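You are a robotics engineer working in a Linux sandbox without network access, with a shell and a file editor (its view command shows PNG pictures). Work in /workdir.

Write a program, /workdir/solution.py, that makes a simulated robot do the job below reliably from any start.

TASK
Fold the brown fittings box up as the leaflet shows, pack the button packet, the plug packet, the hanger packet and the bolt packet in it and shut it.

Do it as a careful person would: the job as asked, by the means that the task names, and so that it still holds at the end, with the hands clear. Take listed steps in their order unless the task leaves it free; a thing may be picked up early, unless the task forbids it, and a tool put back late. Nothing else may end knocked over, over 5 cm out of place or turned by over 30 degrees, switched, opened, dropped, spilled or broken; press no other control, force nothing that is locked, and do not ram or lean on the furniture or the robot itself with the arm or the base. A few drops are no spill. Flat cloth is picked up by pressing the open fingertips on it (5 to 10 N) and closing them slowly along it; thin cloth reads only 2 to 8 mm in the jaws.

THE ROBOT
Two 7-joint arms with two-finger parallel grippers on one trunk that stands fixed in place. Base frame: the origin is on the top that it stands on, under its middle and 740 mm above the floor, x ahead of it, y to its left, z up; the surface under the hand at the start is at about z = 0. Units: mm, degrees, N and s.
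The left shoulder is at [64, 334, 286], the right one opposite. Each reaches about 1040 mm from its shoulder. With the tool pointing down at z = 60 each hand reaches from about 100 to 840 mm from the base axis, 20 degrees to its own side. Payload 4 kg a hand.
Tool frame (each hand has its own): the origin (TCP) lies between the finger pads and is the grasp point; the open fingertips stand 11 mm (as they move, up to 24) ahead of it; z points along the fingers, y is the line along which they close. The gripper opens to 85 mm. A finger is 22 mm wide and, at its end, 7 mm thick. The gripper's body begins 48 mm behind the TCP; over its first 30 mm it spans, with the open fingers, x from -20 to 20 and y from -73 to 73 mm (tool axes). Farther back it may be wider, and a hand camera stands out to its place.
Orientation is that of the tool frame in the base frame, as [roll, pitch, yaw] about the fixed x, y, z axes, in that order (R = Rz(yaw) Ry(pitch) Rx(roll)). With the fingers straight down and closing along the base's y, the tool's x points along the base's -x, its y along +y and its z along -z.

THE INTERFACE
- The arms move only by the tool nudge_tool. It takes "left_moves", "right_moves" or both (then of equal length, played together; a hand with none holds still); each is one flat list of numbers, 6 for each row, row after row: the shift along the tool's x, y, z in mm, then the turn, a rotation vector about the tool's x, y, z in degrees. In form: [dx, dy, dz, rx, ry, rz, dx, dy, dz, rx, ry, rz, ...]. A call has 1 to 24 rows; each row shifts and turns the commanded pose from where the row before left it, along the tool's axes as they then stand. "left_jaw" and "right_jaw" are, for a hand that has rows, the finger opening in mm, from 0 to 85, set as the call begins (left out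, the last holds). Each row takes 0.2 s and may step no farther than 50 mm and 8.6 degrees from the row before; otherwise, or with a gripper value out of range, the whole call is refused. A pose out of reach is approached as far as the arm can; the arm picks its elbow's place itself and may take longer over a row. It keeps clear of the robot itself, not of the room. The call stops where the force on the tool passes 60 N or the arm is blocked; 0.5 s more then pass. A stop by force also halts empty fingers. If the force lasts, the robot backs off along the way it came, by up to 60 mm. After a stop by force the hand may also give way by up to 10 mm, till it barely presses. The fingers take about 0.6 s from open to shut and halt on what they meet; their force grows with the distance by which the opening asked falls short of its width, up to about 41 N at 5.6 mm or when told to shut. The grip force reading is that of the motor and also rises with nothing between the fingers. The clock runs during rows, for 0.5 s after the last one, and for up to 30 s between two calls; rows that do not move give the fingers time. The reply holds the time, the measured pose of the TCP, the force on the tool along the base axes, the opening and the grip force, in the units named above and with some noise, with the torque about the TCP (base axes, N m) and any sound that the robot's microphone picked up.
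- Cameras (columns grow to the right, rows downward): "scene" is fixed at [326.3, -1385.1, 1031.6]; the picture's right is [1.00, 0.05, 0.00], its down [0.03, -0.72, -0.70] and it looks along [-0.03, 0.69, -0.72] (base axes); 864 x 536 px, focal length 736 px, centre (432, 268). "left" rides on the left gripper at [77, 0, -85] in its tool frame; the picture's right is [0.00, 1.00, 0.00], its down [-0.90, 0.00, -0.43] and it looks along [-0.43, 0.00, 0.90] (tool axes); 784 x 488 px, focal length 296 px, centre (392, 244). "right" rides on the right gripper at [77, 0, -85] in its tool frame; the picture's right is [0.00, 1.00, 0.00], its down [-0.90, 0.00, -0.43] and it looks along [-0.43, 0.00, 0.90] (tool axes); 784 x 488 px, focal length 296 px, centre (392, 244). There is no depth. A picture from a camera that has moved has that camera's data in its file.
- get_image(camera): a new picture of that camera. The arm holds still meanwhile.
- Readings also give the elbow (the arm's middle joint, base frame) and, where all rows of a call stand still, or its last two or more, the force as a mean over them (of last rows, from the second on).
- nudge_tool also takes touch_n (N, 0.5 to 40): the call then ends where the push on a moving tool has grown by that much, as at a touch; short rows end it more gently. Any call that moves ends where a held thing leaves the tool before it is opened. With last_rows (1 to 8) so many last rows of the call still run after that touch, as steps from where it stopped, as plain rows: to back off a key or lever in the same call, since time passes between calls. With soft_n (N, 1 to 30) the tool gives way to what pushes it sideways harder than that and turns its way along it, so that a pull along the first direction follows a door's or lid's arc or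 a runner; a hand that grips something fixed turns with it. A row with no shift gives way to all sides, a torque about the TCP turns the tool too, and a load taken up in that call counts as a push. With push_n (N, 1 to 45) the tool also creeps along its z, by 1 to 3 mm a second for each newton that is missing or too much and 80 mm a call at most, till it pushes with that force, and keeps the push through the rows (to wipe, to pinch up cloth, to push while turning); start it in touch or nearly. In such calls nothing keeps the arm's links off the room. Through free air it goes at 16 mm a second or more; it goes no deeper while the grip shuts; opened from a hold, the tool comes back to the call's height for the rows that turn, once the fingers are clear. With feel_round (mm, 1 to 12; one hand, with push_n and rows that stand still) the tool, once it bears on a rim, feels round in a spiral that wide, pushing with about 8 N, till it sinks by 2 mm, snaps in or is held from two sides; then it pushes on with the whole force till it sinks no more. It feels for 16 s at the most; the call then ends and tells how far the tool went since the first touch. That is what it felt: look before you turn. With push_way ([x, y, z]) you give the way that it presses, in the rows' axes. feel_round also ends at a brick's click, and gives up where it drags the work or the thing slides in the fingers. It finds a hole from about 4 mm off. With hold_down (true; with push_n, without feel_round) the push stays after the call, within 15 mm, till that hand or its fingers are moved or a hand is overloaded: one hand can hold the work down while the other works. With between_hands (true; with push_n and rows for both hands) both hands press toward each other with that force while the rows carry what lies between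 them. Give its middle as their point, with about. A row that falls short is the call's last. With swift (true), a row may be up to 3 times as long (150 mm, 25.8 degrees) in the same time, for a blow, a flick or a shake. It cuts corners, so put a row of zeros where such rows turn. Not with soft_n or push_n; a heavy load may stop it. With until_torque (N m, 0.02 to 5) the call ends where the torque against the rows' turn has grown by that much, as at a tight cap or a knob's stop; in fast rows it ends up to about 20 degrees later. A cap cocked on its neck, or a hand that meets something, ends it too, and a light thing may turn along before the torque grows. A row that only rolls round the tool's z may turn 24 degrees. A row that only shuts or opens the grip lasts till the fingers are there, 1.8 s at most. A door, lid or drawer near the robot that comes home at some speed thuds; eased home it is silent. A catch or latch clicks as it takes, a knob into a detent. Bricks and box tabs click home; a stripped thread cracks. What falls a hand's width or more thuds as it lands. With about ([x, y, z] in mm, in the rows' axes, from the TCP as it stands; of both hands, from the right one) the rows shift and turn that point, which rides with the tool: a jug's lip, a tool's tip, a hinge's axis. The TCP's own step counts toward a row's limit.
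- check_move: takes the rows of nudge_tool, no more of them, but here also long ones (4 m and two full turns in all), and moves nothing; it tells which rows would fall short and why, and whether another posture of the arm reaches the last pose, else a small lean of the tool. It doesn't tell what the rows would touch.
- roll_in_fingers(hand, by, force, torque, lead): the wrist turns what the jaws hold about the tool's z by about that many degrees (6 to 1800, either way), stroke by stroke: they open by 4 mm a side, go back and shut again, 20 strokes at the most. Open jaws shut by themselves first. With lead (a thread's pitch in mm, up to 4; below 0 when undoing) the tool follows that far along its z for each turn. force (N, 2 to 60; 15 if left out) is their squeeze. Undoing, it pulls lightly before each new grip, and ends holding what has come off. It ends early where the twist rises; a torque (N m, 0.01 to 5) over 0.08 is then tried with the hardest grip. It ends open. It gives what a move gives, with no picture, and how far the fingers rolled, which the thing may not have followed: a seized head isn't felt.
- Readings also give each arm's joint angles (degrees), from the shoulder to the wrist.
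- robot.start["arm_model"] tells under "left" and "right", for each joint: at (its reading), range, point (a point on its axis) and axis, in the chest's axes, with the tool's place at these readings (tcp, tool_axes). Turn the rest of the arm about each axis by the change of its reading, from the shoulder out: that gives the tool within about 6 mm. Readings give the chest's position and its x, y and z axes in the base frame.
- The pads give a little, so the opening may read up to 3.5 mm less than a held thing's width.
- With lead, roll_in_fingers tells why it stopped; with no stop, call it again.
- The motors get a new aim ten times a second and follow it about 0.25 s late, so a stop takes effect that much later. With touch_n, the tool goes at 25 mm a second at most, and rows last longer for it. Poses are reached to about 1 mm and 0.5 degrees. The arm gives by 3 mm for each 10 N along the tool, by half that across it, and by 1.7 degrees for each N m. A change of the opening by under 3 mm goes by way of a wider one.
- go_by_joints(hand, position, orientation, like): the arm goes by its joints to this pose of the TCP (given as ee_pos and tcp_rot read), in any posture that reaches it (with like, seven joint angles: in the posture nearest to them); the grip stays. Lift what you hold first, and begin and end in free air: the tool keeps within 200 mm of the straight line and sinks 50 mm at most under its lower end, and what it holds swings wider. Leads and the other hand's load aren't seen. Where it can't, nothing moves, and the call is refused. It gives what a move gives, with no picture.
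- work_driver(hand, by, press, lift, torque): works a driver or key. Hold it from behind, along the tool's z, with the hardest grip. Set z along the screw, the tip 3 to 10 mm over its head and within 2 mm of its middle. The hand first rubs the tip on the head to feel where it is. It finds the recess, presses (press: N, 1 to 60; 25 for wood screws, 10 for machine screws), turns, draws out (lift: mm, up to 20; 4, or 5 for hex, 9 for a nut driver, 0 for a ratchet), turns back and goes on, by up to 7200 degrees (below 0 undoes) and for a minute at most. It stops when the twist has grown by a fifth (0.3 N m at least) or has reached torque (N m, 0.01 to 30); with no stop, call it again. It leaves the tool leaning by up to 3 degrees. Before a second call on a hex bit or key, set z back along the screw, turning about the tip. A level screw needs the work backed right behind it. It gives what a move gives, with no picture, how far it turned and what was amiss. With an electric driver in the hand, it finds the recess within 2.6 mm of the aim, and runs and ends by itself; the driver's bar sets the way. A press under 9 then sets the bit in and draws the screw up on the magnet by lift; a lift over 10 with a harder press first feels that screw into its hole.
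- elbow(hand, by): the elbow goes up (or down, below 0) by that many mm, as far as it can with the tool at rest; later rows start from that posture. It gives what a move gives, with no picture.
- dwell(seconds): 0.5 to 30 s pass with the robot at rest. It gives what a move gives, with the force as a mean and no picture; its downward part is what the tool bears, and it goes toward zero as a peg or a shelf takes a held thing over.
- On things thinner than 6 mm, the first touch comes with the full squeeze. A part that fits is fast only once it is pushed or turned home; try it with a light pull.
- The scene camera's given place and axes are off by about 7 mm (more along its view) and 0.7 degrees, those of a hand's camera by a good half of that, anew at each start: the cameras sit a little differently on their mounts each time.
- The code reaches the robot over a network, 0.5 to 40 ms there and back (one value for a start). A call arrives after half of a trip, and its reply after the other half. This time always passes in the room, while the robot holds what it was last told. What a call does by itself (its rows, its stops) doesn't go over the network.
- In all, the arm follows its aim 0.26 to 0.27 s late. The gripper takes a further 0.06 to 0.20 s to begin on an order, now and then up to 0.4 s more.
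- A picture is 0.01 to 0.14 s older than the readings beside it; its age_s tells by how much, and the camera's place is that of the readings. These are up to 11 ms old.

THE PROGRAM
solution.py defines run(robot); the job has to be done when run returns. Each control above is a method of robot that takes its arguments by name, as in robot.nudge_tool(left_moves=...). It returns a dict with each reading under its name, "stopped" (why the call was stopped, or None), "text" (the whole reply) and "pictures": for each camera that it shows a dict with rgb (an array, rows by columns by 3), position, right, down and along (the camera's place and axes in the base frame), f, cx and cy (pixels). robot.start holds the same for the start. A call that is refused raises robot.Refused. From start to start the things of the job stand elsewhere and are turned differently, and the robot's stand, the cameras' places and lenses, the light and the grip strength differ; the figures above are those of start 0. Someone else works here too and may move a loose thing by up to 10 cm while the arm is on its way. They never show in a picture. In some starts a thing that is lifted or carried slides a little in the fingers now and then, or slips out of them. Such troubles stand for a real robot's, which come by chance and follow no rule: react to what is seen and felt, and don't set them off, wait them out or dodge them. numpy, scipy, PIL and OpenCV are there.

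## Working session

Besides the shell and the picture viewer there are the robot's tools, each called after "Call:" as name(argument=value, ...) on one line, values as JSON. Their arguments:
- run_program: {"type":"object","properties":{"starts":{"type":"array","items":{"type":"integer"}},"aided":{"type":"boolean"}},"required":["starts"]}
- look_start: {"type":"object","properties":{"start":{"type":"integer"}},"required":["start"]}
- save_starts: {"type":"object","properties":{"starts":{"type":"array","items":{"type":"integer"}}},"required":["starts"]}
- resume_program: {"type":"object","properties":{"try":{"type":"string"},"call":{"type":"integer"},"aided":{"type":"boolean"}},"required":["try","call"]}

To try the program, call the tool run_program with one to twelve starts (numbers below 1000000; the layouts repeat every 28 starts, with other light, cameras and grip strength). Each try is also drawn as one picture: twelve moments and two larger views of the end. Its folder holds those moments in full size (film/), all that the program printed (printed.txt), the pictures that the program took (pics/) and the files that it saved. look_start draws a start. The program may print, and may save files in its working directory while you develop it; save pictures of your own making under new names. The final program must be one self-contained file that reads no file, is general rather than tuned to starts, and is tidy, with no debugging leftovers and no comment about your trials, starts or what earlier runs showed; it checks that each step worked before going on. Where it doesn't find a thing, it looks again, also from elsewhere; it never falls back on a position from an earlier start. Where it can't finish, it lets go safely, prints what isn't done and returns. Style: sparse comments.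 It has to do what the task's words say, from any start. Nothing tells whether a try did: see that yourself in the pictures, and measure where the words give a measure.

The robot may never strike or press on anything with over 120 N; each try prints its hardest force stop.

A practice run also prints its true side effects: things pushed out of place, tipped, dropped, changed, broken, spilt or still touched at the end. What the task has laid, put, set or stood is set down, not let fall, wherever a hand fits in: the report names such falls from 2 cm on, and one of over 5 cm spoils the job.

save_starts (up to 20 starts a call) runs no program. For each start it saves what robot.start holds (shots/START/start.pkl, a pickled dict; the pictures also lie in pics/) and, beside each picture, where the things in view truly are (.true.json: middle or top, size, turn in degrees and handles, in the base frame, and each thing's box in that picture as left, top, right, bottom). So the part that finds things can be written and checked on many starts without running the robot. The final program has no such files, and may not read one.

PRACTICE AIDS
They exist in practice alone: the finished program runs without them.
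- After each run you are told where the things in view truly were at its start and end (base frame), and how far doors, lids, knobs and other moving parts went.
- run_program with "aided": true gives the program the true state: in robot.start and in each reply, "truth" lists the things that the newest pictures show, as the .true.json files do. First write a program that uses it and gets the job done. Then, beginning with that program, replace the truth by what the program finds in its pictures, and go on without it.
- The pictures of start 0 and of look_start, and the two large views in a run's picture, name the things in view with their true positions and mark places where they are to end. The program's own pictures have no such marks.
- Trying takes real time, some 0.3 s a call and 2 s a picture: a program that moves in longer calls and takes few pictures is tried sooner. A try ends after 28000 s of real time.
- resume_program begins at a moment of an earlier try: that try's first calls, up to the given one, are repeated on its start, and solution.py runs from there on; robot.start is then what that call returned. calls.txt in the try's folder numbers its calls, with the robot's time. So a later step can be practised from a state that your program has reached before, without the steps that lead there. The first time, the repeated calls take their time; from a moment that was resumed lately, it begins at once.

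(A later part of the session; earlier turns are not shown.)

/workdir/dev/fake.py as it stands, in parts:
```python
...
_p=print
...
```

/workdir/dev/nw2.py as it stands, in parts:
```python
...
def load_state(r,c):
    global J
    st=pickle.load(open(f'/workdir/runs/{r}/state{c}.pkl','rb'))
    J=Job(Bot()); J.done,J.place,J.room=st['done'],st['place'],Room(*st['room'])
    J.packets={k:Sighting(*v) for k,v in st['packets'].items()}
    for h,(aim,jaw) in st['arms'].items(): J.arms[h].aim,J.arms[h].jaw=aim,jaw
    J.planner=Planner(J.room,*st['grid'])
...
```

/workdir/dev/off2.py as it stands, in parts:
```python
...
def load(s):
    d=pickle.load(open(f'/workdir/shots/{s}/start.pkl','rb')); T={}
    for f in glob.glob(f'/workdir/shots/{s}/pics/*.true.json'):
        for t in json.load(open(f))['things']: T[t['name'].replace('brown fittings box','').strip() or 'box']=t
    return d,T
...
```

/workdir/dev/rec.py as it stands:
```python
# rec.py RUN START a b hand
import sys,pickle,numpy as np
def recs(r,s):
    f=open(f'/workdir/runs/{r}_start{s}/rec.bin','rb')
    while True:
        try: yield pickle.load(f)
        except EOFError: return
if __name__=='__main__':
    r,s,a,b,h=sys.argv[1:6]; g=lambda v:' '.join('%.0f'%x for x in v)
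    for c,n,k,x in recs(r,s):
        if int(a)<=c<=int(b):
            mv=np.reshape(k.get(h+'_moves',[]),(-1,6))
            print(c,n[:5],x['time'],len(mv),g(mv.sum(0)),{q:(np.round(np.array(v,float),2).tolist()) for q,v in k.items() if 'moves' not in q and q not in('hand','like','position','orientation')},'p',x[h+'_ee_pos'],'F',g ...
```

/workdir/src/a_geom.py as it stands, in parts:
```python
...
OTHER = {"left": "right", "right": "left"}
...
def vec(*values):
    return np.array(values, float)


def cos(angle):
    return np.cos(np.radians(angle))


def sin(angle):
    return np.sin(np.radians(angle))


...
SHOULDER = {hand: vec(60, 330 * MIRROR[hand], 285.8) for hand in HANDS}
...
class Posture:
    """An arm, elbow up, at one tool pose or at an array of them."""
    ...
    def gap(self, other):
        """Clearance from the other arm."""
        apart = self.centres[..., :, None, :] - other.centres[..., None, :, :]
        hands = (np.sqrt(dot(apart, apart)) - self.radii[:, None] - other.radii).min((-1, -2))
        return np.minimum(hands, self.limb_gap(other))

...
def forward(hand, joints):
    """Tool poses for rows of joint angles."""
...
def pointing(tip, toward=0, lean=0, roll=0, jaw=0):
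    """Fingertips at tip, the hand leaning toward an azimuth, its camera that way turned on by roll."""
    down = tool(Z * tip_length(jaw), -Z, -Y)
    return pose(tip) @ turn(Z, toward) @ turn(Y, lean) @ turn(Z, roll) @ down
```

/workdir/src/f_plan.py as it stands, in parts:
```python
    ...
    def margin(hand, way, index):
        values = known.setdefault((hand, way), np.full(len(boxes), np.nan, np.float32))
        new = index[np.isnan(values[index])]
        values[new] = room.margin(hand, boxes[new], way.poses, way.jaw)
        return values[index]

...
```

```bash
cd /workdir; sed -n '227,268p' runs/061_start16/log.txt | cut -c1-260; python3 dev/rec.py 061 16 574 584 right
```

```text
== (pack right) call 573 t 1125.9 cpu 78
packet plug (0.72 [280 181 0.0] (64 42 18))
  picked plug | tip 1 0 4 e 1 0 -1 F 0 -1 0 w 0.2 box [-128 597 -1.0]
FAILED the plug packet isn't between the fingers call 582 t 1148.7 cpu 78 shift_packet < pack < advance < finish
find_box (([408 -414 -182] 3.1 0.74) ([317 -665 38] 31.6 0.28)) doubt 3.10 share 0.74 pic107 ERR [0.2 -1.8 -0.7]
find_box (([406 -416 -181] 0.94 0.75) ([312 -659 38] 2.09 0.21)) doubt 0.94 share 0.75 pic109 ERR [1.7 -0.1 -0.3]
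packet button (4.1 [604 -765 4.5] (66 40 20))
packet plug (1.72 [349 164 0.0] (64 42 18))
packet hanger (7.4 [186 104 166] (70 40 18))
packet hanger (inf None None)
packet hanger (inf None None)
packet hanger (inf None None)
packet hanger (inf None None)
packet hanger (inf None None)
packet hanger (inf None None)
packet hanger (2.09 [182 99 0.0] (70 40 18))
packet bolt (2.16 [721 -358 68] (62 36 18))
== (pack right) call 618 t 1201.9 cpu 83
packet hanger (1.14 [179 100 0.0] (70 40 18))
  picked hanger | tip 0 1 3 e 0 1 -1 F 1 0 -1 w 40.1 box [229 -516 179]
check_box [0.8 -0.0 -0.1] doubt 1.16 share 0.73 pic129 ERR [0.9 -0.1 -0.4]
  put hanger | tip 1 -0 4 e 0 0 0 F 1 0 -1 w 40.1 box [-35 -25 -180]
packet bolt (0.87 [719 -361 60] (62 36 18))
  picked bolt | tip 1 0 5 e 1 0 -0 F 1 1 0 w 35.9 box [-199 245 119]
check_box [0.4 6.0 0.2] doubt 1.35 share 0.71 pic132 ERR [0.6 -1.2 -0.1]
  put bolt | tip 1 1 5 e 0 0 0 F 0 1 1 w 35.9 box [41 -26 -180]
packet button (1.14 [601 -760 0.0] (66 40 20))
  picked button | tip 1 -0 4 e 1 -0 -0 F 1 1 0 w 39.0 box [-193 353 178]
check_box [-0.4 4.5 -0.4] doubt 1.01 share 0.76 pic135 ERR [1.0 -1.6 0.3]
  put button | tip -0 -1 4 e 0 0 0 F 0 0 -0 w 39.0 box [-36 33 180]
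REFUSED go_by_joints it found no way there; nothing moved
refused right 7 [47 23 -2.9 81 20 62 163] [60 44 0.0 73 -0.0 63 120] [58 -5.7 -1.9 89 -0.1 96 0.5]
REFUSED go_by_joints it found no way there; nothing moved
refused right 2 [39 12 1.7 75 8.8 75 103] [60 44 0.0 73 -0.0 63 120] [58 -5.7 -1.9 89 -0.1 96 0.5]
REFUSED go_by_joints it found no way there; nothing moved
refused right 4 [42 18 0.8 72 6.0 77 121] [60 44 0.0 73 -0.0 63 120] [58 -5.7 -1.9 89 -0.1 96 0.5]
REFUSED go_by_joints it found no way there; nothing moved
refused right 3 [42 18 -2.0 69 3.9 81 121] [60 44 0.0 73 -0.0 63 120] [58 -5.7 -1.9 89 -0.1 96 0.5]
REFUSED go_by_joints it found no way there; nothing moved
refused right 4 [43 19 0.8 69 9.2 85 130] [60 44 0.0 73 -0.0 63 120] [58 -5.7 -1.9 89 -0.1 96 0.5]
FAILED the right arm found no way call 684 t 1335.9 cpu 84 travel < travel < hover < aim_at_packet
find_box (([408 -408 -182] 0.91 0.75) ([213 -300 -169] 32.5 0.09)) doubt 0.91 share 0.75 pic138 ERR [0.2 0.6 0.2]
574 go_by 1129.3 0 0 0 0 0 0 0 {} p [493.2, -444.7, 126.8] F 2 -0 1 w 40.0 q -23 40 13 93 -34 69 -39 
575 go_by 1134.2 0 0 0 0 0 0 0 {} p [208.6, -477.1, 272.3] F -1 -0 1 w 40.0 q 15 8 -0 131 36 83 41 
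576 go_by 1138.3 0 0 0 0 0 0 0 {} p [47.4, 93.4, 403.6] F 1 -0 -0 w 40.0 q 90 8 -4 80 4 82 69 
577 go_by 1141.2 0 0 0 0 0 0 0 {} p [279.9, 179.9, 132.9] F 0 -0 0 w 40.0 q 67 42 1 78 -1 60 114 
578 nudge 1142.8 3 0 0 0 0 0 0 {'right_jaw': 68.0} p [279.9, 179.9, 132.9] F 0 -0 -0 w 67.9 q 67 42 1 78 -1 60 114 
580 nudge 1143.8 2 0 1 35 0 0 0 {} p [279.3, 182.4, 97.0] F 0 -0 -0 w 67.9 q 67 45 0 79 -0 56 114 
581 nudge 1147.1 3 0 0 70 0 0 0 {'touch_n': 6.0} p [278.5, 180.7, 28.0] F 0 -0 0 w 67.9 q 67 51 1 82 -1 47 114 
582 nudge 1148.7 1 0 0 0 0 0 0 {'right_jaw': 0.0} p [279.0, 180.6, 27.8] F 0 0 0 w 0.2 q 67 51 1 82 -1 47 114 
583 nudge 1151.4 11 0 0 -107 0 0 0 {} p [279.5, 180.9, 135.1] F -0 -0 -1 w 0.2 q 66 42 -0 77 0 61 113 
```

```bash
cd /workdir; cat src/c_*.py; cat src/b_*.py
```

```text
# ---------------------------------------------------------------- seeing

CAMERAS = HANDS + ("scene",)
# How dark the leaflet's print is, in cells of 21 mm.
LEAFLET_PRINT = """
34445333454354311111 11113211123111221111 12211245112431133441 39973265532464275321 12464111211112111111
21111311112111221221 14211342011135100540 25532354311354014840 11332113322574025620 21111111111132111100
13741115963000476300 39996179999200699400 25752169995000699400 11211111431111355301
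"""


def sample(image, pixels):
    flat = np.float32(pixels).reshape(-1, 2) - 0.5
    rows = np.resize(flat, (-(-len(flat) // 2048), 2048, 2))
    values = cv2.remap(image, rows, None, cv2.INTER_LINEAR, borderMode=cv2.BORDER_CONSTANT)
    return values.reshape((-1,) + image.shape[2:])[:len(flat)].reshape(pixels.shape[:-1] + image.shape[2:])


class Mounts:
    """Each camera's offset from its given place, learnt from looking at the card, and its white."""

    def __init__(self):
        self.offsets = np.zeros((3, 6))
        spread = np.repeat([4, 0.4, 4, 0.4, 10, 0.7], 3)
        self.certainty = np.diag(spread ** -2.0)
        self.white = {camera: np.ones(3) for camera in CAMERAS}


class View:
    def __init__(self, camera, picture, mounts):
        self.camera, self.mounts, self.rgb = camera, mounts, np.float32(picture["rgb"])
        axes = np.column_stack([picture[key] for key in ("right", "down", "along")])
        self.given = pose(picture["position"], Rotation.from_matrix(axes).as_matrix())
        self.focal, self.centre = picture["f"], vec(picture["cx"], picture["cy"])
        bright = cv2.blur(self.rgb.max(2), (5, 5))
        black = cv2.morphologyEx(np.uint8(bright < 0.27 * np.percentile(bright, 90)), cv2.MORPH_OPEN, np.ones((9, 9)))
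        self.lit = np.float32(cv2.erode(1 - black, np.ones((9, 9)), borderValue=0))

    def frame(self, change=0):
        offset = self.mounts.offsets[CAMERAS.index(self.camera)] + change
        return stepped(self.given, offset[:3], offset[3:])

    def project(self, points, change=0):
        frame = self.frame(change)
        local = (points - frame[:3, 3]) @ frame[:3, :3]
        return np.clip(self.centre + self.focal * local[..., :2] / np.maximum(local[..., 2:], 1), -2e4, 2e4)

    def scale(self, points):
        """Pixels per mm."""
        return self.focal / np.maximum((points - self.given[:3, 3]) @ self.given[:3, 2], 20)

    def on_plane(self, pixel, z):
        frame = self.frame()
        ray = frame[:3, :3] @ vec(*(pixel - self.centre), self.focal)
        return frame[:3, 3] + ray * (z - frame[2, 3]) / min(ray[2], -1)

    def hsv(self):
        return cv2.cvtColor(cv2.GaussianBlur(np.float32(self.rgb / self.mounts.white[self.camera]), (0, 0), 0.7),
                            cv2.COLOR_RGB2HSV)


def brownness(rgb):
    return np.log((rgb[..., 0] + 6) / (rgb[..., 2] + 6))


def paleness(rgb):
    return 0.5 * np.log(rgb[..., 2] + 6) - brownness(rgb)


def match_outline(views, feature, points, normals, yaws, allowed=None):
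    """The place where an outline on the table best agrees with the edges that all views show there."""
    cell = 7
    ground = np.stack(np.meshgrid(np.arange(-700, 1200, cell), np.arange(-1200, 1200, cell), 0.0, indexing="ij"), -1)
    ground = ground[:, :, 0]
    slope, weight = np.zeros((2,) + ground.shape[:2], np.float32), 0.7
    for view in views:
        pixels = view.project(ground)
        seen = cv2.erode(np.uint8(sample(view.lit, pixels) > 0.99), np.ones((3, 3)))
        gradient = np.array(np.gradient(sample(cv2.GaussianBlur(feature(view.rgb), (0, 0), 1.2), pixels)))
        slope += seen * gradient / np.maximum(norm(gradient, axis=0), 0.15)
        weight = weight + seen
    slope = [cv2.GaussianBlur(np.float32(part / weight), (0, 0), 0.9) for part in slope]
    mask = 1 if allowed is None else allowed(ground)
    half, best = int(norm(points, axis=1).max() / cell) + 2, (0, None)
    for yaw in yaws:
        index = tuple(np.round(apply(turn(Z, yaw), points)[:, :2] / cell).astype(int).T + half)
        score = 0
        for part, inward in zip(slope, -apply(turn(Z, yaw), normals).T):
            kernel = np.zeros((2 * half + 1,) * 2, np.float32)
            np.add.at(kernel, index, inward / len(points))
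            score = score + cv2.filter2D(part, -1, kernel, borderType=cv2.BORDER_CONSTANT) * mask
        peak = np.unravel_index(score.argmax(), score.shape)
        if score[peak] > best[0]:
            best = score[peak], vec(*ground[peak][:2], yaw)
    return best


def find_table(views):
    half = vec(*TABLE_SIZE) / 2
    points, normals = outline(rectangle(-half[0], half[0], -half[1], half[1]), 10)
    return match_outline(views, paleness, points, normals, np.arange(0, 180, 1.0),
                         lambda ground: norm(ground, axis=-1) < half[0])


def find_card(views, shape, room):
    return match_outline(views, brownness, *shape.flat_outline(), np.arange(-180, 180, 2.0),
                         lambda ground: room.on_table(ground) > 0)


def find_leaflet(views, table):
    """Place of the leaflet, which stands along a long edge of the table and faces the other one."""
    dark = np.array([[int(digit) for digit in row] for row in LEAFLET_PRINT.split()], float)
    dark = (dark - dark.mean()).ravel()
    across, up = (part.ravel() for part in np.meshgrid(np.linspace(-199.5, 199.5, 20), np.linspace(287, 14, 14)))
    board = np.column_stack([across, up * sin(30) - 96, up * cos(30)])

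    def best_of(places, smooth):
        total = np.zeros(len(places))
        points = apply(planar(places), board)
        for view in views:
            eye = apply(inv(planar(places)), view.given[:3, 3])[:, 0] - board.mean(0)
            facing = np.flatnonzero(unit(eye) @ vec(0, -cos(30), sin(30)) > 0.25)
            if len(facing) == 0:
                continue
            blur = np.clip(smooth * np.median(view.focal / norm(eye[facing], axis=1)), 1, 14)
            shade = -np.log(view.rgb[..., 2] + 15)
            shade = cv2.GaussianBlur(shade, (0, 0), blur) - cv2.blur(shade, (int(blur * 60 / smooth),) * 2)
            pixels = view.project(points[facing])
            values = sample(np.clip(shade, -0.5, 0.5) * view.lit, pixels)
            total[facing] += np.maximum(values @ dark / norm(dark) / (norm(values, axis=1) + 0.3), 0) ** 2
        return total.max(), places[total.argmax()]

    found = []
    for flip in (0, 180):
        T = planar(table + (0, 0, flip))
        coarse = [best_of(np.array([place_of(T @ planar(place)) for place in
                                    product(range(x, x + 240, 16), range(-20, 300, 16), range(-24, 25, 6))]), 11)
                  for x in range(-480, 480, 240)]
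        place = max(coarse, key=lambda match: match[0])[1]
        around = np.array(list(product(range(-16, 17, 4), range(-16, 17, 4), range(-6, 7))))
        found.append(best_of(place + around, 7) + (place_of(T),))
    return max(found, key=lambda match: match[0])


def covered(view, shape, box):
    cover = np.zeros(view.rgb.shape[:2], np.uint8)
    for face in shape.faces:
        cv2.fillPoly(cover, [np.int32((view.project(apply(box, face)) - 0.5) * 8)], 1, shift=3)
    return cover


def shows_card(views, points, shape, box):
    """Whether card is seen at these points of the box frame, where the shape has none."""
    brown = []
    for view in views:
        pixels = view.project(apply(box, points))
        cover = cv2.dilate(covered(view, shape, box), np.ones((5, 5)))
        pixels = pixels[(sample(cover, pixels) == 0) & (sample(view.lit, pixels) > 0.99)]
        if len(pixels) > 0.15 * len(points):
            brown.append(np.mean(brownness(sample(view.rgb, pixels) / view.mounts.white[view.camera]) > 0.3))
    return min(brown, default=0) > 0.7


def silhouette(view, shape, box):
    """Card edge points that the view shows against the background, with outward picture directions."""
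    cover = covered(view, shape, box)
    both = apply(box, shape.edges)
    pixels = view.project(both)
    out, along = (view.project(both[:, 0] + shape.directions[:, k] @ box[:3, :3].T) - pixels[:, 0] for k in (0, 1))
    normals = unit(along[:, ::-1] * (1, -1))
    normals *= np.sign(dot(normals, out))[:, None]
    outer = (np.arange(len(both)), dot(pixels, normals[:, None]).argmax(1))
    points, pixels = both[outer], pixels[outer]
    reach = np.maximum(9 * view.scale(points), 5)[:, None] * vec(0, 0.5, 1) + 2
    beyond = pixels[:, None] + normals[:, None] * reach[..., None]
    keep = (sample(cover, beyond).max(1) == 0) & (sample(view.lit, pixels) > 0.99)
    return points[keep], normals[keep]


def measure_edges(view, points, normals, search):
    """Pixels where brown card ends, up to search mm from the given points, and which of them were found."""
    pixels, reach = view.project(points), np.clip(search * view.scale(points), 2.5, 40)
    steps = np.arange(-int(reach.max()) - 7, int(reach.max()) + 8)
    lines = pixels[:, None] + normals[:, None] * steps[:, None]
    sideways = normals[:, None, ::-1] * (1, -1)
    rgb = sum(sample(view.rgb, lines + sideways * k) for k in (-2, -1, 0, 1, 2)) / 5
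    brown = brownness(rgb)
    fall = -ndimage.gaussian_filter1d(brown, 1.3, order=1)
    usable = (ndimage.minimum_filter1d(sample(view.lit, lines), 7) > 0.99) & (np.abs(steps) <= reach[:, None])
    usable &= fall >= ndimage.maximum_filter1d(fall, 3)
    usable &= np.roll(rgb[..., 2], -4, 1) > 0.9 * np.roll(rgb[..., 2], 4, 1)
    usable &= np.roll(brown, 3, 1) - np.roll(brown, -4, 1) > 0.22
    score = usable * fall * (1 - 0.4 * np.abs(steps) / reach[:, None])
    rows, peak = np.arange(len(points)), np.clip(score.argmax(1), 1, len(steps) - 2)
    before, at, after = (fall[rows, peak + k] for k in (-1, 0, 1))
    offset = steps[peak] + np.clip(0.5 * (after - before) / np.maximum(2 * at - before - after, 1e-6), -1, 1)
    return pixels + normals * (offset[:, None] + 0.2), score.max(1) > 0.03


Fit = namedtuple("Fit", "place doubt share offsets certainty")


def fit_card(views, shape, place, searches):
    """Fits the box's place and the cameras' mounts to the card's edges. Doubt is in mm."""
    mounts, place = views[0].mounts, vec(*place)
    known = mounts.offsets.copy()
    prior = np.diag([1e-3] * 3 + [0] * 18)
    prior[3:, 3:] = mounts.certainty
    for search in searches:
        rows, errors, widths, expected = [np.zeros((0, 21))], [np.zeros(0)], [np.zeros(0)], 0
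        for view in views:
            points, normals = silhouette(view, shape, planar(place))
            if len(points) == 0:
                continue
            pixels, found = measure_edges(view, points, normals, search)
            expected += len(points)
            points, normals, here = points[found], normals[found], view.project(points[found])
            row, first = np.zeros((len(points), 21)), 3 + 6 * CAMERAS.index(view.camera)
            for k, step in enumerate(np.eye(3) * 0.1):
                moved = apply(planar(place + step) @ inv(planar(place)), points)
                row[:, k] = dot(view.project(moved) - here, normals) / 0.1
            for k, step in enumerate(np.eye(6) * 0.1):
                row[:, first + k] = dot(view.project(points, step) - here, normals) / 0.1
            noise = np.hypot(1.0, 1.5 * view.scale(points))
            rows.append(row / noise[:, None])
            errors.append(dot(pixels[found] - here, normals) / noise)
            widths.append(np.maximum(search * view.scale(points), 2.5) / noise)
        rows, errors, widths = (np.concatenate(part) for part in (rows, errors, widths))
        pull, change = prior @ np.r_[0, 0, 0, (known - mounts.offsets).ravel()], np.zeros(21)
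        for narrow in (1, 0.6, 0.4, 0.3, 0.2, 0.2):
            weights = (1 + ((errors - rows @ change) / np.maximum(narrow * widths, 1)) ** 2) ** -2
            normal = rows.T @ (rows * weights[:, None]) + prior
            change = np.linalg.solve(normal, rows.T @ (errors * weights) + pull)
        place += change[:3]
        mounts.offsets = mounts.offsets + change[3:].reshape(3, 6)
    spread = inv(normal)
    doubt = np.sqrt(spread[0, 0] + spread[1, 1] + 10 * spread[2, 2])
    offsets, mounts.offsets = mounts.offsets, known
    return Fit(place, doubt, weights.sum() / max(expected, 1), offsets, inv(spread[3:, 3:]))


Sighting = namedtuple("Sighting", "error place size")


def block(size, floor):
    return np.array(list(product((-0.5, 0.5), (-0.5, 0.5), (0, 1)))) * size + Z * floor


def find_packet(view, name, room, floor=0):
    """Best fit of the packet, lying or on an edge, to a patch of its colour. The error is in mm."""
    (length, width, height), (low, high) = PACKETS[name]
    hue, saturation, value = np.moveaxis(view.hsv(), 2, 0)
    strong = 0.55 if low < 60 else 0.3
    tinted = (hue > low) & (hue < high) & (saturation * value > 14)
    weak = cv2.morphologyEx(np.uint8(tinted & (saturation > 0.65 * strong)), cv2.MORPH_CLOSE, np.ones((5, 5)))
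    labels = ndimage.label(weak, np.ones((3, 3)))[0]
    counts = np.bincount(labels[tinted & (saturation > strong)], minlength=1)
    patches = [np.argwhere(labels == k)[:, ::-1] + 0.5 for k in np.argsort(-counts)[:6] if k and counts[k] > 12]
    spots = [view.on_plane(patch.mean(0), floor + height * 0.8) for patch in patches]
    ways = np.column_stack([cos(np.arange(0, 360, 15)), sin(np.arange(0, 360, 15))])
    best = Sighting(np.inf, None, None)
    for spot in spots:
        if room.on_table(spot) < -15:
            continue
        patch = np.vstack([other for other, near in zip(patches, spots) if norm(near - spot) < 45])
        extent, scale = (patch @ ways.T).max(0) + 0.4, view.scale(spot)
        slide = ways @ (view.project(spot + vec(X, Y)) - view.project(spot)).T
        for size, handicap in (((length, width, height), 0), ((length, height, width), 1.0)):
            places = np.column_stack([np.tile(spot[:2], (120, 1)), np.arange(0, 180, 1.5)])
            for _ in range(3):
                misfit = extent - (view.project(apply(planar(places), block(size, floor))) @ ways.T).max(1)
                places[:, :2] += misfit @ np.linalg.pinv(slide).T
            errors = (np.sqrt((misfit ** 2).mean(1)) + 0.5) / scale + handicap
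            if errors.min() < best.error:
                best = Sighting(errors.min(), places[errors.argmin()], size)
    return best


def table_white(views, room):
    """The table's colour in these views of one camera, scaled to a mean of one."""
    spots = apply(planar(room.table), at_height(list(product(range(-620, 621, 20), range(-330, 331, 20))), 0))
    rgb = np.vstack([sample(view.rgb * view.lit[..., None], view.project(spots)) for view in views])
    rgb = rgb[rgb.min(1) > 40]
    if len(rgb) < 30:
        return np.ones(3)
    rgb = rgb[rgb[:, 2] >= np.percentile(rgb[:, 2], 45)]
    return np.median(rgb / rgb.mean(1, keepdims=True), 0)


# ---------------------------------------------------------------- the things of the job

Panel = namedtuple("Panel", "parent hinge out corners")
Packet = namedtuple("Packet", "size hues")

CARD = 3.0
SIDE_X, END_Y, LID_X, LID_END, RIM = 86.5, 81.6, 81.7, 287.6, 56.0
TABLE_SIZE = (1300, 720)
PACKETS = {"button": Packet((66, 40, 20), (255, 325)), "plug": Packet((64, 42, 18), (41, 66)),
           "hanger": Packet((70, 40, 18), (95, 175)), "bolt": Packet((62, 36, 18), (195, 240))}
SIDES = [("side", sx) for sx in (1, -1)]
EARS = [("ear", sx, sy) for sy in (-1, 1) for sx in (1, -1)]
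WINGS = [("wing", sx) for sx in (1, -1)]
PACKING = [("pack", hand) for hand in HANDS]
PHASES = [SIDES, EARS, ["front"], ["inner"], WINGS + ["flap"], ["back"], PACKING, ["lid"]]


def cut_blank():
    def whole(half):
        return half + [(-x, y) for x, y in half[::-1]]

    panels = {"base": Panel(None, (0, 0), Y, rectangle(-SIDE_X, SIDE_X, -END_Y, END_Y)),
              "front": Panel("base", (0, -END_Y), -Y, rectangle(-88, 88, -134.6, -END_Y)),
              "top": Panel("front", (0, -134.6), -Y, rectangle(-84.5, 84.5, -141.5, -134.6)),
              "inner": Panel("top", (0, -141.5), -Y, whole([(84.5, -141.5), (81, -193), (67, -193), (64, -196),
                                                            (32, -196), (29, -193)])),
              "back": Panel("base", (0, END_Y), Y, rectangle(-88, 88, END_Y, 134.9)),
              "lid": Panel("back", (0, 134.9), Y, rectangle(-83, 83, 134.9, LID_END)),
              "flap": Panel("lid", (0, LID_END), Y, whole([(77, LID_END), (66, 333.1)]))}
    ear = vec((90, 78.2), (138, 78.2), (138, 118), (128.2, 138.4), (90, 138.4))
    wing = vec((LID_X, 141), (92, 145), (104, 153), (116.5, 169.5), (127, 190), (127, 264), (LID_X, 282))
    for sx in (1, -1):
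        panels["side", sx] = Panel("base", (sx * SIDE_X, 0), sx * X, rectangle(sx * SIDE_X, sx * 139.8, -78.2, 78.2))
        panels["wing", sx] = Panel("lid", (sx * LID_X, 0), sx * X, wing * (sx, 1))
        for sy in (1, -1):
            panels["ear", sx, sy] = Panel(("side", sx), (0, sy * 78.2), sy * Y, ear * (sx, sy))
    return panels


PANELS = cut_blank()


def crease_ranges(done):
    """Least and greatest angle of each crease, once the steps in done are done."""
    ranges = {name: (0, 0) for name in PANELS}
    for names, span in ((SIDES, (66, 92)), (EARS, (62, 98)), (WINGS, (76, 100)), (["flap"], (54, 84))):
        ranges.update({name: span for name in names if name in done})
    if "front" in done:
        ranges["front"] = (10, 32)
    if "inner" in done:
        ranges.update({name: (90, 90) for name in SIDES + EARS[:2] + ["front", "top", "inner"]})
    if "back" in done:
        ranges["back"] = (4, 24)
    if "lid crease" in done:
        ranges["lid"] = (0, 55)
    if "lid" in done:
        ranges.update({name: (90, 90) for name in PANELS if name != "base"})
    return ranges


def panel_poses(angles):
    poses = {None: np.eye(4)}
    for name, panel in PANELS.items():
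        poses[name] = poses[panel.parent] @ turn(np.cross(panel.out, Z), angles[name], vec(*panel.hinge, CARD / 2))
    return poses


def points_on(name, poses):
    points = outline(PANELS[name].corners, 8)[0]
    return apply(poses[name], np.vstack([points * k + points.mean(0) * (1 - k) for k in (0.3, 0.55, 0.8)]))


def sprung_lids():
    """Points on the lid and its flap where they stand if the box springs open."""
    for back, lid in ((10, 45), (45, 50), (75, 56), (88, 68)):
        poses = panel_poses(dict.fromkeys(PANELS, 0) | {"back": back, "lid": lid, "flap": 66})
        yield from (points_on(name, poses) for name in ("lid", "flap"))


class Shape:
    """The card at one stage of the job, in the box frame."""

    def __init__(self, done):
        ranges = crease_ranges(done)
        extremes = [panel_poses({name: span[i if name in EARS else j] for name, span in ranges.items()})
                    for i, j in product((0, 1), repeat=2)]
        self.poses = panel_poses({name: np.mean(span) for name, span in ranges.items()})
        self.faces, edges, directions, cloud = [], [], [], []
        for name, panel in PANELS.items():
            firm = all(np.allclose(self.poses[name], poses[name]) for poses in extremes)
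            points, outward = outline(panel.corners, 6)
            for poses in extremes[:1 if firm else 4]:
                self.faces += [apply(poses[name], at_height(panel.corners, z)) for z in (0, CARD)]
                cloud.append(apply(poses[name], points + Z * CARD / 2))
            if firm:
                T = self.poses[name]
                edges.append(np.stack([apply(T, points), apply(T, points + Z * CARD)], 1))
                directions.append(np.stack([outward, np.cross(Z, outward)], 1) @ T[:3, :3].T)
        self.edges, self.directions, cloud = np.vstack(edges), np.vstack(directions), np.vstack(cloud)
        standing = cloud[cloud[:, 2] > 6]
        self.tree = cKDTree(np.vstack([standing, -Z * 1000]))
        self.shadow, self.standing = hull(cloud), hull(standing)

    def gap(self, centres, radii):
        return (self.tree.query(centres, distance_upper_bound=90)[0] - radii).min(-1) - CARD / 2

    def flat_outline(self):
        """Points and normals along the free edges of what still lies flat."""
        flat = [panel.corners for name, panel in PANELS.items() if self.poses[name][2, 2] > 0.9]
        points, normals = (np.vstack(part) for part in zip(*(outline(corners, 8) for corners in flat)))
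        free = [all(cv2.pointPolygonTest(np.float32(corners), tuple(q[:2]), False) < 0 for corners in flat)
                for q in points + normals * 8]
        return points[free], normals[free]


def hull(points):
    """Points on the table along the convex outline of these."""
    if len(points) == 0:
        return points
    corners = cv2.approxPolyDP(cv2.convexHull(np.float32(points[:, :2])), 3, True)[:, 0]
    return np.vstack([at_height(corners, 0), outline(corners, 30)[0]])


@cache
def shape_after(done):
    return Shape(done)
```

```bash
cd /workdir; sed -n 1,2p runs/061_start16/log.txt | cut -c1-200; ls runs/061_start16/film; for r in runs/06[01]_start*; do echo $r $(grep -m1 room $r/log.txt); done
```

```text
start
room 0.29 [343 -234 -45] 2.87 [435 -142 -37]
00_0s.png
01_161s.png
02_437s.png
03_800s.png
04_1007s.png
05_1152s.png
06_1183s.png
07_1293s.png
08_1357s.png
09_1383s.png
10_1400s.png
11_1417s.png
runs/060_start0 room 0.31 [336 -227 -45] 2.98 [492 -166 -45]
runs/060_start1 room 0.31 [336 -220 -45] 3.1 [356 -91 -41]
runs/060_start13 room 0.26 [266 -157 -45] 3.2 [497 -85 -46]
runs/060_start14 room 0.36 [21 -199 90] 1.20 [-171 -99 92]
runs/060_start18 room 0.24 [343 -227 -45] 4.0 [536 -117 -37]
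runs/060_start19 room 0.27 [343 -227 -45] 2.36 [533 -215 -47]
runs/060_start21 room 0.27 [343 -227 -45] 2.46 [554 -135 -41]
runs/060_start25 room 0.27 [343 -227 -44] 2.31 [433 -107 -39]
runs/060_start5 room 0.26 [336 -220 -45] 3.5 [510 -151 -50]
runs/060_start6 room 0.29 [343 -227 -45] 2.99 [495 -98 -59]
runs/060_start7 room 0.19 [336 -227 -44] 1.70 [574 -188 -58]
runs/060_start9 room 0.36 [231 256 -90] 2.84 [399 240 -85]
runs/061_start10 room 0.24 [21 -199 90] 0.70 [-187 -183 89]
runs/061_start12 room 0.26 [343 -227 -45] 2.29 [473 -173 -47]
runs/061_start16 room 0.29 [343 -234 -45] 2.87 [435 -142 -37]
runs/061_start2 room 0.23 [14 -206 90] 0.71 [-210 -94 88]
runs/061_start20 room 0.30 [203 -80 -45] 3.4 [355 -19 -56]
runs/061_start22 room 0.35 [-35 -255 90] 1.17 [-195 -303 88]
runs/061_start23 room 0.20 [280 200 -90] 3.6 [452 124 -93]
runs/061_start26 room 0.31 [343 -227 -45] 3.3 [439 -90 -38]
runs/061_start37 room 0.21 [231 249 -90] 3.8 [399 237 -85]
runs/061_start41 room 0.26 [266 -150 -45] 2.70 [497 -85 -45]
runs/061_start46 room 0.15 [343 -234 -45] 2.37 [537 -116 -37]
runs/061_start49 room 0.21 [343 -234 -45] 2.52 [562 -146 -41]
```

View /workdir/runs/061_start16/film.png

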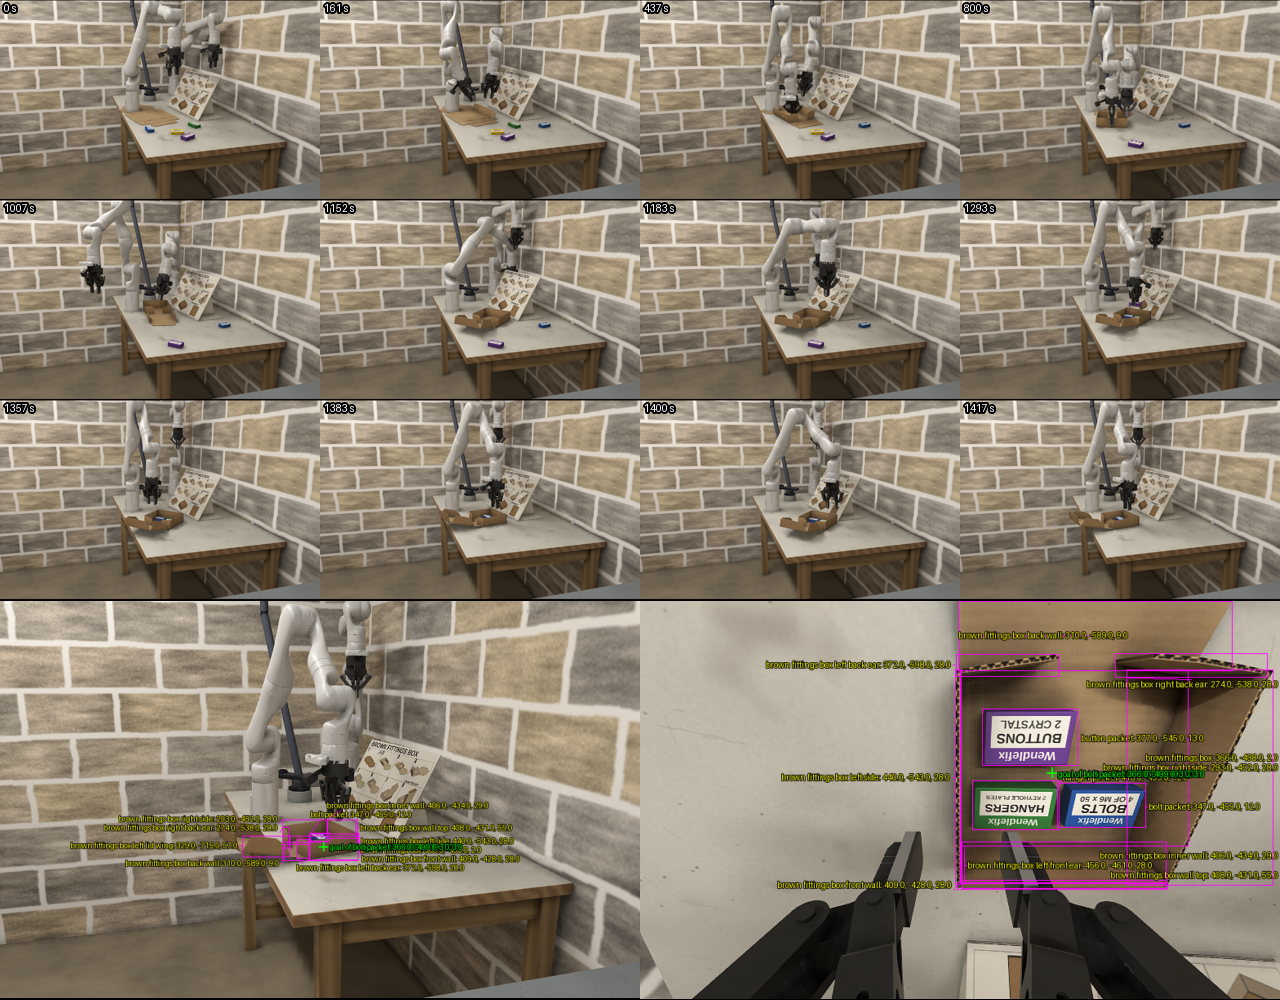

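```bash
cd /workdir; python3 dev/rec.py 061 16 655 686 left | cut -c1-150; timeout 500 python3 dev/nw2.py 061_start16:702 2>&1 | cut -c1-330
```

```text
655 nudge 1281.1 0 0 0 0 0 0 0 {'right_jaw': 66.0} p [343.3, 92.1, 429.9] F 1 -0 0 w 0.0 q 41 8 1 76 -0 97 0 
657 nudge 1282.1 0 0 0 0 0 0 0 {} p [343.3, 92.1, 429.9] F 0 1 -0 w 0.0 q 41 8 1 76 -0 97 0 
658 nudge 1285.4 0 0 0 0 0 0 0 {'touch_n': 6.0} p [343.3, 92.1, 429.9] F 1 -0 0 w 0.0 q 41 8 1 76 -0 97 0 
659 nudge 1287.1 0 0 0 0 0 0 0 {'right_jaw': 0.0} p [343.4, 92.1, 429.9] F -0 1 -1 w 0.0 q 41 8 1 76 -0 97 0 
660 nudge 1288.8 0 0 0 0 0 0 0 {} p [343.4, 92.1, 429.9] F 0 0 -0 w 0.0 q 41 8 1 76 -0 97 0 
661 go_by 1293.1 0 0 0 0 0 0 0 {} p [343.3, 92.1, 429.9] F -0 1 -0 w 0.0 q 41 8 1 76 -0 97 0 
664 nudge 1294.0 0 0 0 0 0 0 0 {} p [343.3, 92.1, 429.9] F -0 -0 -0 w 0.0 q 41 8 1 76 -0 97 0 
665 nudge 1298.4 0 0 0 0 0 0 0 {'touch_n': 6.0} p [343.4, 92.1, 429.9] F 1 -0 0 w 0.0 q 41 8 1 76 -0 97 0 
666 nudge 1300.0 0 0 0 0 0 0 0 {'touch_n': 3.0} p [343.3, 92.1, 429.9] F -1 0 -1 w 0.0 q 41 8 1 76 -0 97 0 , as far along as the tool got
667 nudge 1300.9 0 0 0 0 0 0 0 {'right_jaw': 50.0} p [343.3, 92.1, 429.9] F 0 0 0 w 0.0 q 41 8 1 76 -0 97 0 
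668 nudge 1302.5 0 0 0 0 0 0 0 {} p [343.4, 92.1, 429.8] F 0 -0 0 w 0.0 q 41 8 1 76 -0 97 0 
669 go_by 1304.0 0 0 0 0 0 0 0 {} p [194.3, 96.1, 430.6] F 0 0 1 w 0.0 q 58 -6 -2 89 -0 96 0 
670 go_by 1308.1 0 0 0 0 0 0 0 {} p [194.8, 96.3, 430.4] F -1 0 0 w 0.0 q 58 -6 -2 89 -0 96 0 
671 go_by 1311.2 0 0 0 0 0 0 0 {} p [194.8, 96.3, 430.3] F 0 -0 -0 w 0.0 q 58 -6 -2 89 -0 96 0 
672 go_by 1313.8 0 0 0 0 0 0 0 {} p [194.8, 96.3, 430.4] F -0 0 1 w 0.0 q 58 -6 -2 89 -0 96 0 
673 go_by 1316.1 0 0 0 0 0 0 0 {} p [194.8, 96.3, 430.3] F 0 0 1 w 0.0 q 58 -6 -2 89 -0 96 0 
674 go_by 1318.2 0 0 0 0 0 0 0 {} p [194.8, 96.3, 430.3] F 0 -0 -0 w 0.0 q 58 -6 -2 89 -0 96 0 
675 go_by 1319.9 0 0 0 0 0 0 0 {} p [194.8, 96.3, 430.3] F 0 -0 1 w 0.0 q 58 -6 -2 89 -0 96 0 
676 go_by 1323.8 0 0 0 0 0 0 0 {} p [194.8, 96.2, 430.3] F -1 0 0 w 0.0 q 58 -6 -2 89 -0 96 0 
677 go_by 1325.5 0 0 0 0 0 0 0 {} p [194.8, 96.3, 430.3] F 1 -0 -1 w 0.0 q 58 -6 -2 89 -0 96 0 
678 go_by 1326.7 0 0 0 0 0 0 0 {} p [194.8, 96.3, 430.3] F 0 0 0 w 0.0 q 58 -6 -2 89 -0 96 0 
679 go_by 1327.8 0 0 0 0 0 0 0 {} p [194.8, 96.2, 430.4] F 0 0 -1 w 0.0 q 58 -6 -2 89 -0 96 0 
680 go_by 1329.8 0 0 0 0 0 0 0 {} p [194.8, 96.3, 430.3] F 0 0 0 w 0.0 q 58 -6 -2 89 -0 96 0 
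681 go_by 1331.8 0 0 0 0 0 0 0 {} p [194.8, 96.3, 430.4] F -0 0 -1 w 0.0 q 58 -6 -2 89 -0 96 0 
682 go_by 1333.0 0 0 0 0 0 0 0 {} p [194.8, 96.2, 430.3] F 0 0 0 w 0.0 q 58 -6 -2 89 -0 96 0 
683 go_by 1334.8 0 0 0 0 0 0 0 {} p [194.8, 96.3, 430.3] F 0 -0 -0 w 0.0 q 58 -6 -2 89 -0 96 0 
684 go_by 1335.9 0 0 0 0 0 0 0 {} p [194.8, 96.3, 430.3] F 0 0 0 w 0.0 q 58 -6 -2 89 -0 96 0 
NOWAY right False from [ 300.4 -473.4  129.2] [-30.8  13.5   0.  131.2  -0.   35.4 119.3] to [349.  164.2 133.4] [ 59.7  44.2   0.   73.2  -0.   62.6 120.3] other [195.   96.2 430. ] [60.  -5.8 -0.  89.4  0.  96.4 -0. ] goalgap -5.40278084295214 room 7.1258798828310645 0.0
NOWAY right True from [ 300.4 -473.4  129.2] [-30.8  13.5   0.  131.2  -0.   35.4 119.3] to [349.  164.2 133.4] [ 59.7  44.2   0.   73.2  -0.   62.6 120.3] other [195.   96.2 430. ] [60.  -5.8 -0.  89.4  0.  96.4 -0. ] goalgap -5.40278084295214 room 7.1258798828310645 0.0
NOWAY right False from [ 300.4 -473.4  129.2] [-30.8  13.5   0.  131.2  -0.   35.4 119.3] to [349.  164.2 133.4] [ 59.7  44.2   0.   73.2  -0.   62.6 120.3] other [195.   96.2 430. ] [60.  -5.8 -0.  89.4  0.  96.4 -0. ] goalgap -5.40278084295214 room 7.1258798828310645 0.0
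NOWAY right True from [ 300.4 -473.4  129.2] [-30.8  13.5   0.  131.2  -0.   35.4 119.3] to [349.  164.2 133.4] [ 59.7  44.2   0.   73.2  -0.   62.6 120.3] other [195.   96.2 430. ] [60.  -5.8 -0.  89.4  0.  96.4 -0. ] goalgap -5.40278084295214 room 7.1258798828310645 0.0
paR22 !!the right arm found no way (travel<tr<travel<tr<hover)!! paR22 !!the right arm found no way (travel<tr<travel<tr<hover)!!
```

```bash
cd /workdir; cat > /tmp/t1.py <<'E'
import sys; sys.argv=['x']
exec(open('/workdir/dev/nw2.py').read())
load_state('061_start16','702')
T=pickle.load(open('/tmp/noway0.pkl','rb'))[2]
arm=J.arms['left']; hand='left'; poses=[J.arms['right'].aim,T]
joints=Posture('right',np.array(poses)).joints
passing = forward(OTHER[hand], np.linspace(joints[:-1], joints[1:], 2 + 8 // len(poses)).reshape(-1, 7))
for far,high in ((170,200),(270,120),(370,120),(270,-100),(370,-100),(470,120),(160,330),(160,380)):
  row=[]
  for a in np.arange(-160,161,20):
    R=pointing(SHOULDER[hand] + vec(far * cos(a), far * sin(a), high), a)
    ap=Posture(hand,R,85).gap(Posture('right',passing,85))
    m=J.room.margin(hand,R[None],[np.eye(4)],85)[0]
    row.append('%d:%.0f/%.0f'%(a,m,ap.min()))
  _p(far,high,' '.join(row))
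E
python3 /tmp/t1.py
```

```text
170 200 -160:-4/191 -140:-4/208 -120:-4/223 -100:-4/173 -80:-4/134 -60:-4/112 -40:-4/107 -20:-4/107 0:-4/116 20:-4/154 40:-4/208 60:-4/221 80:-4/201 100:-4/180 120:-4/166 140:-4/161 160:-4/165
270 120 -160:15/211 -140:44/217 -120:-23/205 -100:50/114 -80:50/46 -60:50/-5 -40:50/-14 -20:-38/-13 0:-127/41 20:-192/136 40:-223/228 60:-213/222 80:-161/215 100:-86/209 120:-53/205 140:-64/203 160:-32/204
370 120 -160:15/238 -140:26/230 -120:-56/217 -100:4/89 -80:49/-33 -60:49/-86 -40:43/-39 -20:-80/-29 0:-198/66 20:-283/181 40:-323/215 60:-309/224 80:-243/232 100:-143/240 120:-150/245 140:-163/248 160:-123/248
270 -100 -160:15/227 -140:75/225 -120:-18/210 -100:1/123 -80:62/50 -60:41/-8 -40:16/-37 -20:-38/-34 0:-127/29 20:-192/117 40:-223/210 60:-213/223 80:-161/225 100:-86/227 120:-53/229 140:-64/230 160:-32/230
370 -100 -160:15/252 -140:62/237 -120:-63/205 -100:-17/91 -80:73/-13 -60:-19/-71 -40:-24/-75 -20:-80/-33 0:-198/65 20:-283/165 40:-323/209 60:-309/226 80:-243/242 100:-143/255 120:-150/265 140:-163/270 160:-123/269
470 120 -160:15/266 -140:33/246 -120:-36/221 -100:33/78 -80:33/-69 -60:33/-74 -40:33/-31 -20:-122/34 0:-269/140 20:-373/180 40:-423/204 60:-406/229 80:-325/253 100:-200/273 120:-246/280 140:-263/281 160:-213/280
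160 330 -160:-84/212 -140:-84/217 -120:-84/223 -100:-84/218 -80:-84/194 -60:-84/193 -40:-84/194 -20:-84/194 0:-84/200 20:-84/229 40:-84/227 60:-84/222 80:-84/216 100:-84/211 120:-84/207 140:-84/206 160:-84/206
160 380 -160:-143/238 -140:-143/230 -120:-143/221 -100:-143/213 -80:-143/205 -60:-143/200 -40:-143/197 -20:-143/198 0:-143/201 20:-143/207 40:-143/215 60:-143/223 80:-143/232 100:-143/239 120:-143/245 140:-143/247 160:-143/247
```

```bash
cd /workdir; sed -i 's/for far,high in .*/for far,high in ((170,170),(175,160),(180,150),(185,170),(190,180),(200,170),(190,190)):/; s/np.arange(-160,161,20)/np.arange(-160,21,20)/' /tmp/t1.py; python3 /tmp/t1.py
```

```text
170 170 -160:-29/188 -140:-40/207 -120:-36/222 -100:-18/169 -80:12/127 -60:12/100 -40:12/90 -20:5/89 0:-57/103 20:-101/143
175 160 -160:-27/189 -140:-39/207 -120:-35/220 -100:-17/165 -80:14/121 -60:18/92 -40:18/79 -20:2/79 0:-60/96 20:-106/139
180 150 -160:-26/189 -140:-37/207 -120:-33/219 -100:-15/162 -80:15/116 -60:24/84 -40:24/69 -20:0/69 0:-64/90 20:-110/136
185 170 -160:-17/192 -140:-27/208 -120:-23/217 -100:-7/161 -80:14/115 -60:14/86 -40:14/83 -20:-2/83 0:-67/93 20:-115/140
190 180 -160:-10/194 -140:-19/209 -120:-16/216 -100:-0/158 -80:10/112 -60:10/86 -40:10/81 -20:-4/81 0:-71/94 20:-119/143
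200 170 -160:-4/195 -140:-13/210 -120:-10/214 -100:5/151 -80:16/102 -60:16/73 -40:16/68 -20:-8/69 0:-78/84 20:-128/139
190 190 -160:-6/195 -140:-16/209 -120:-13/217 -100:3/159 -80:4/115 -60:4/90 -40:4/85 -20:-4/85 0:-71/99 20:-119/146
```

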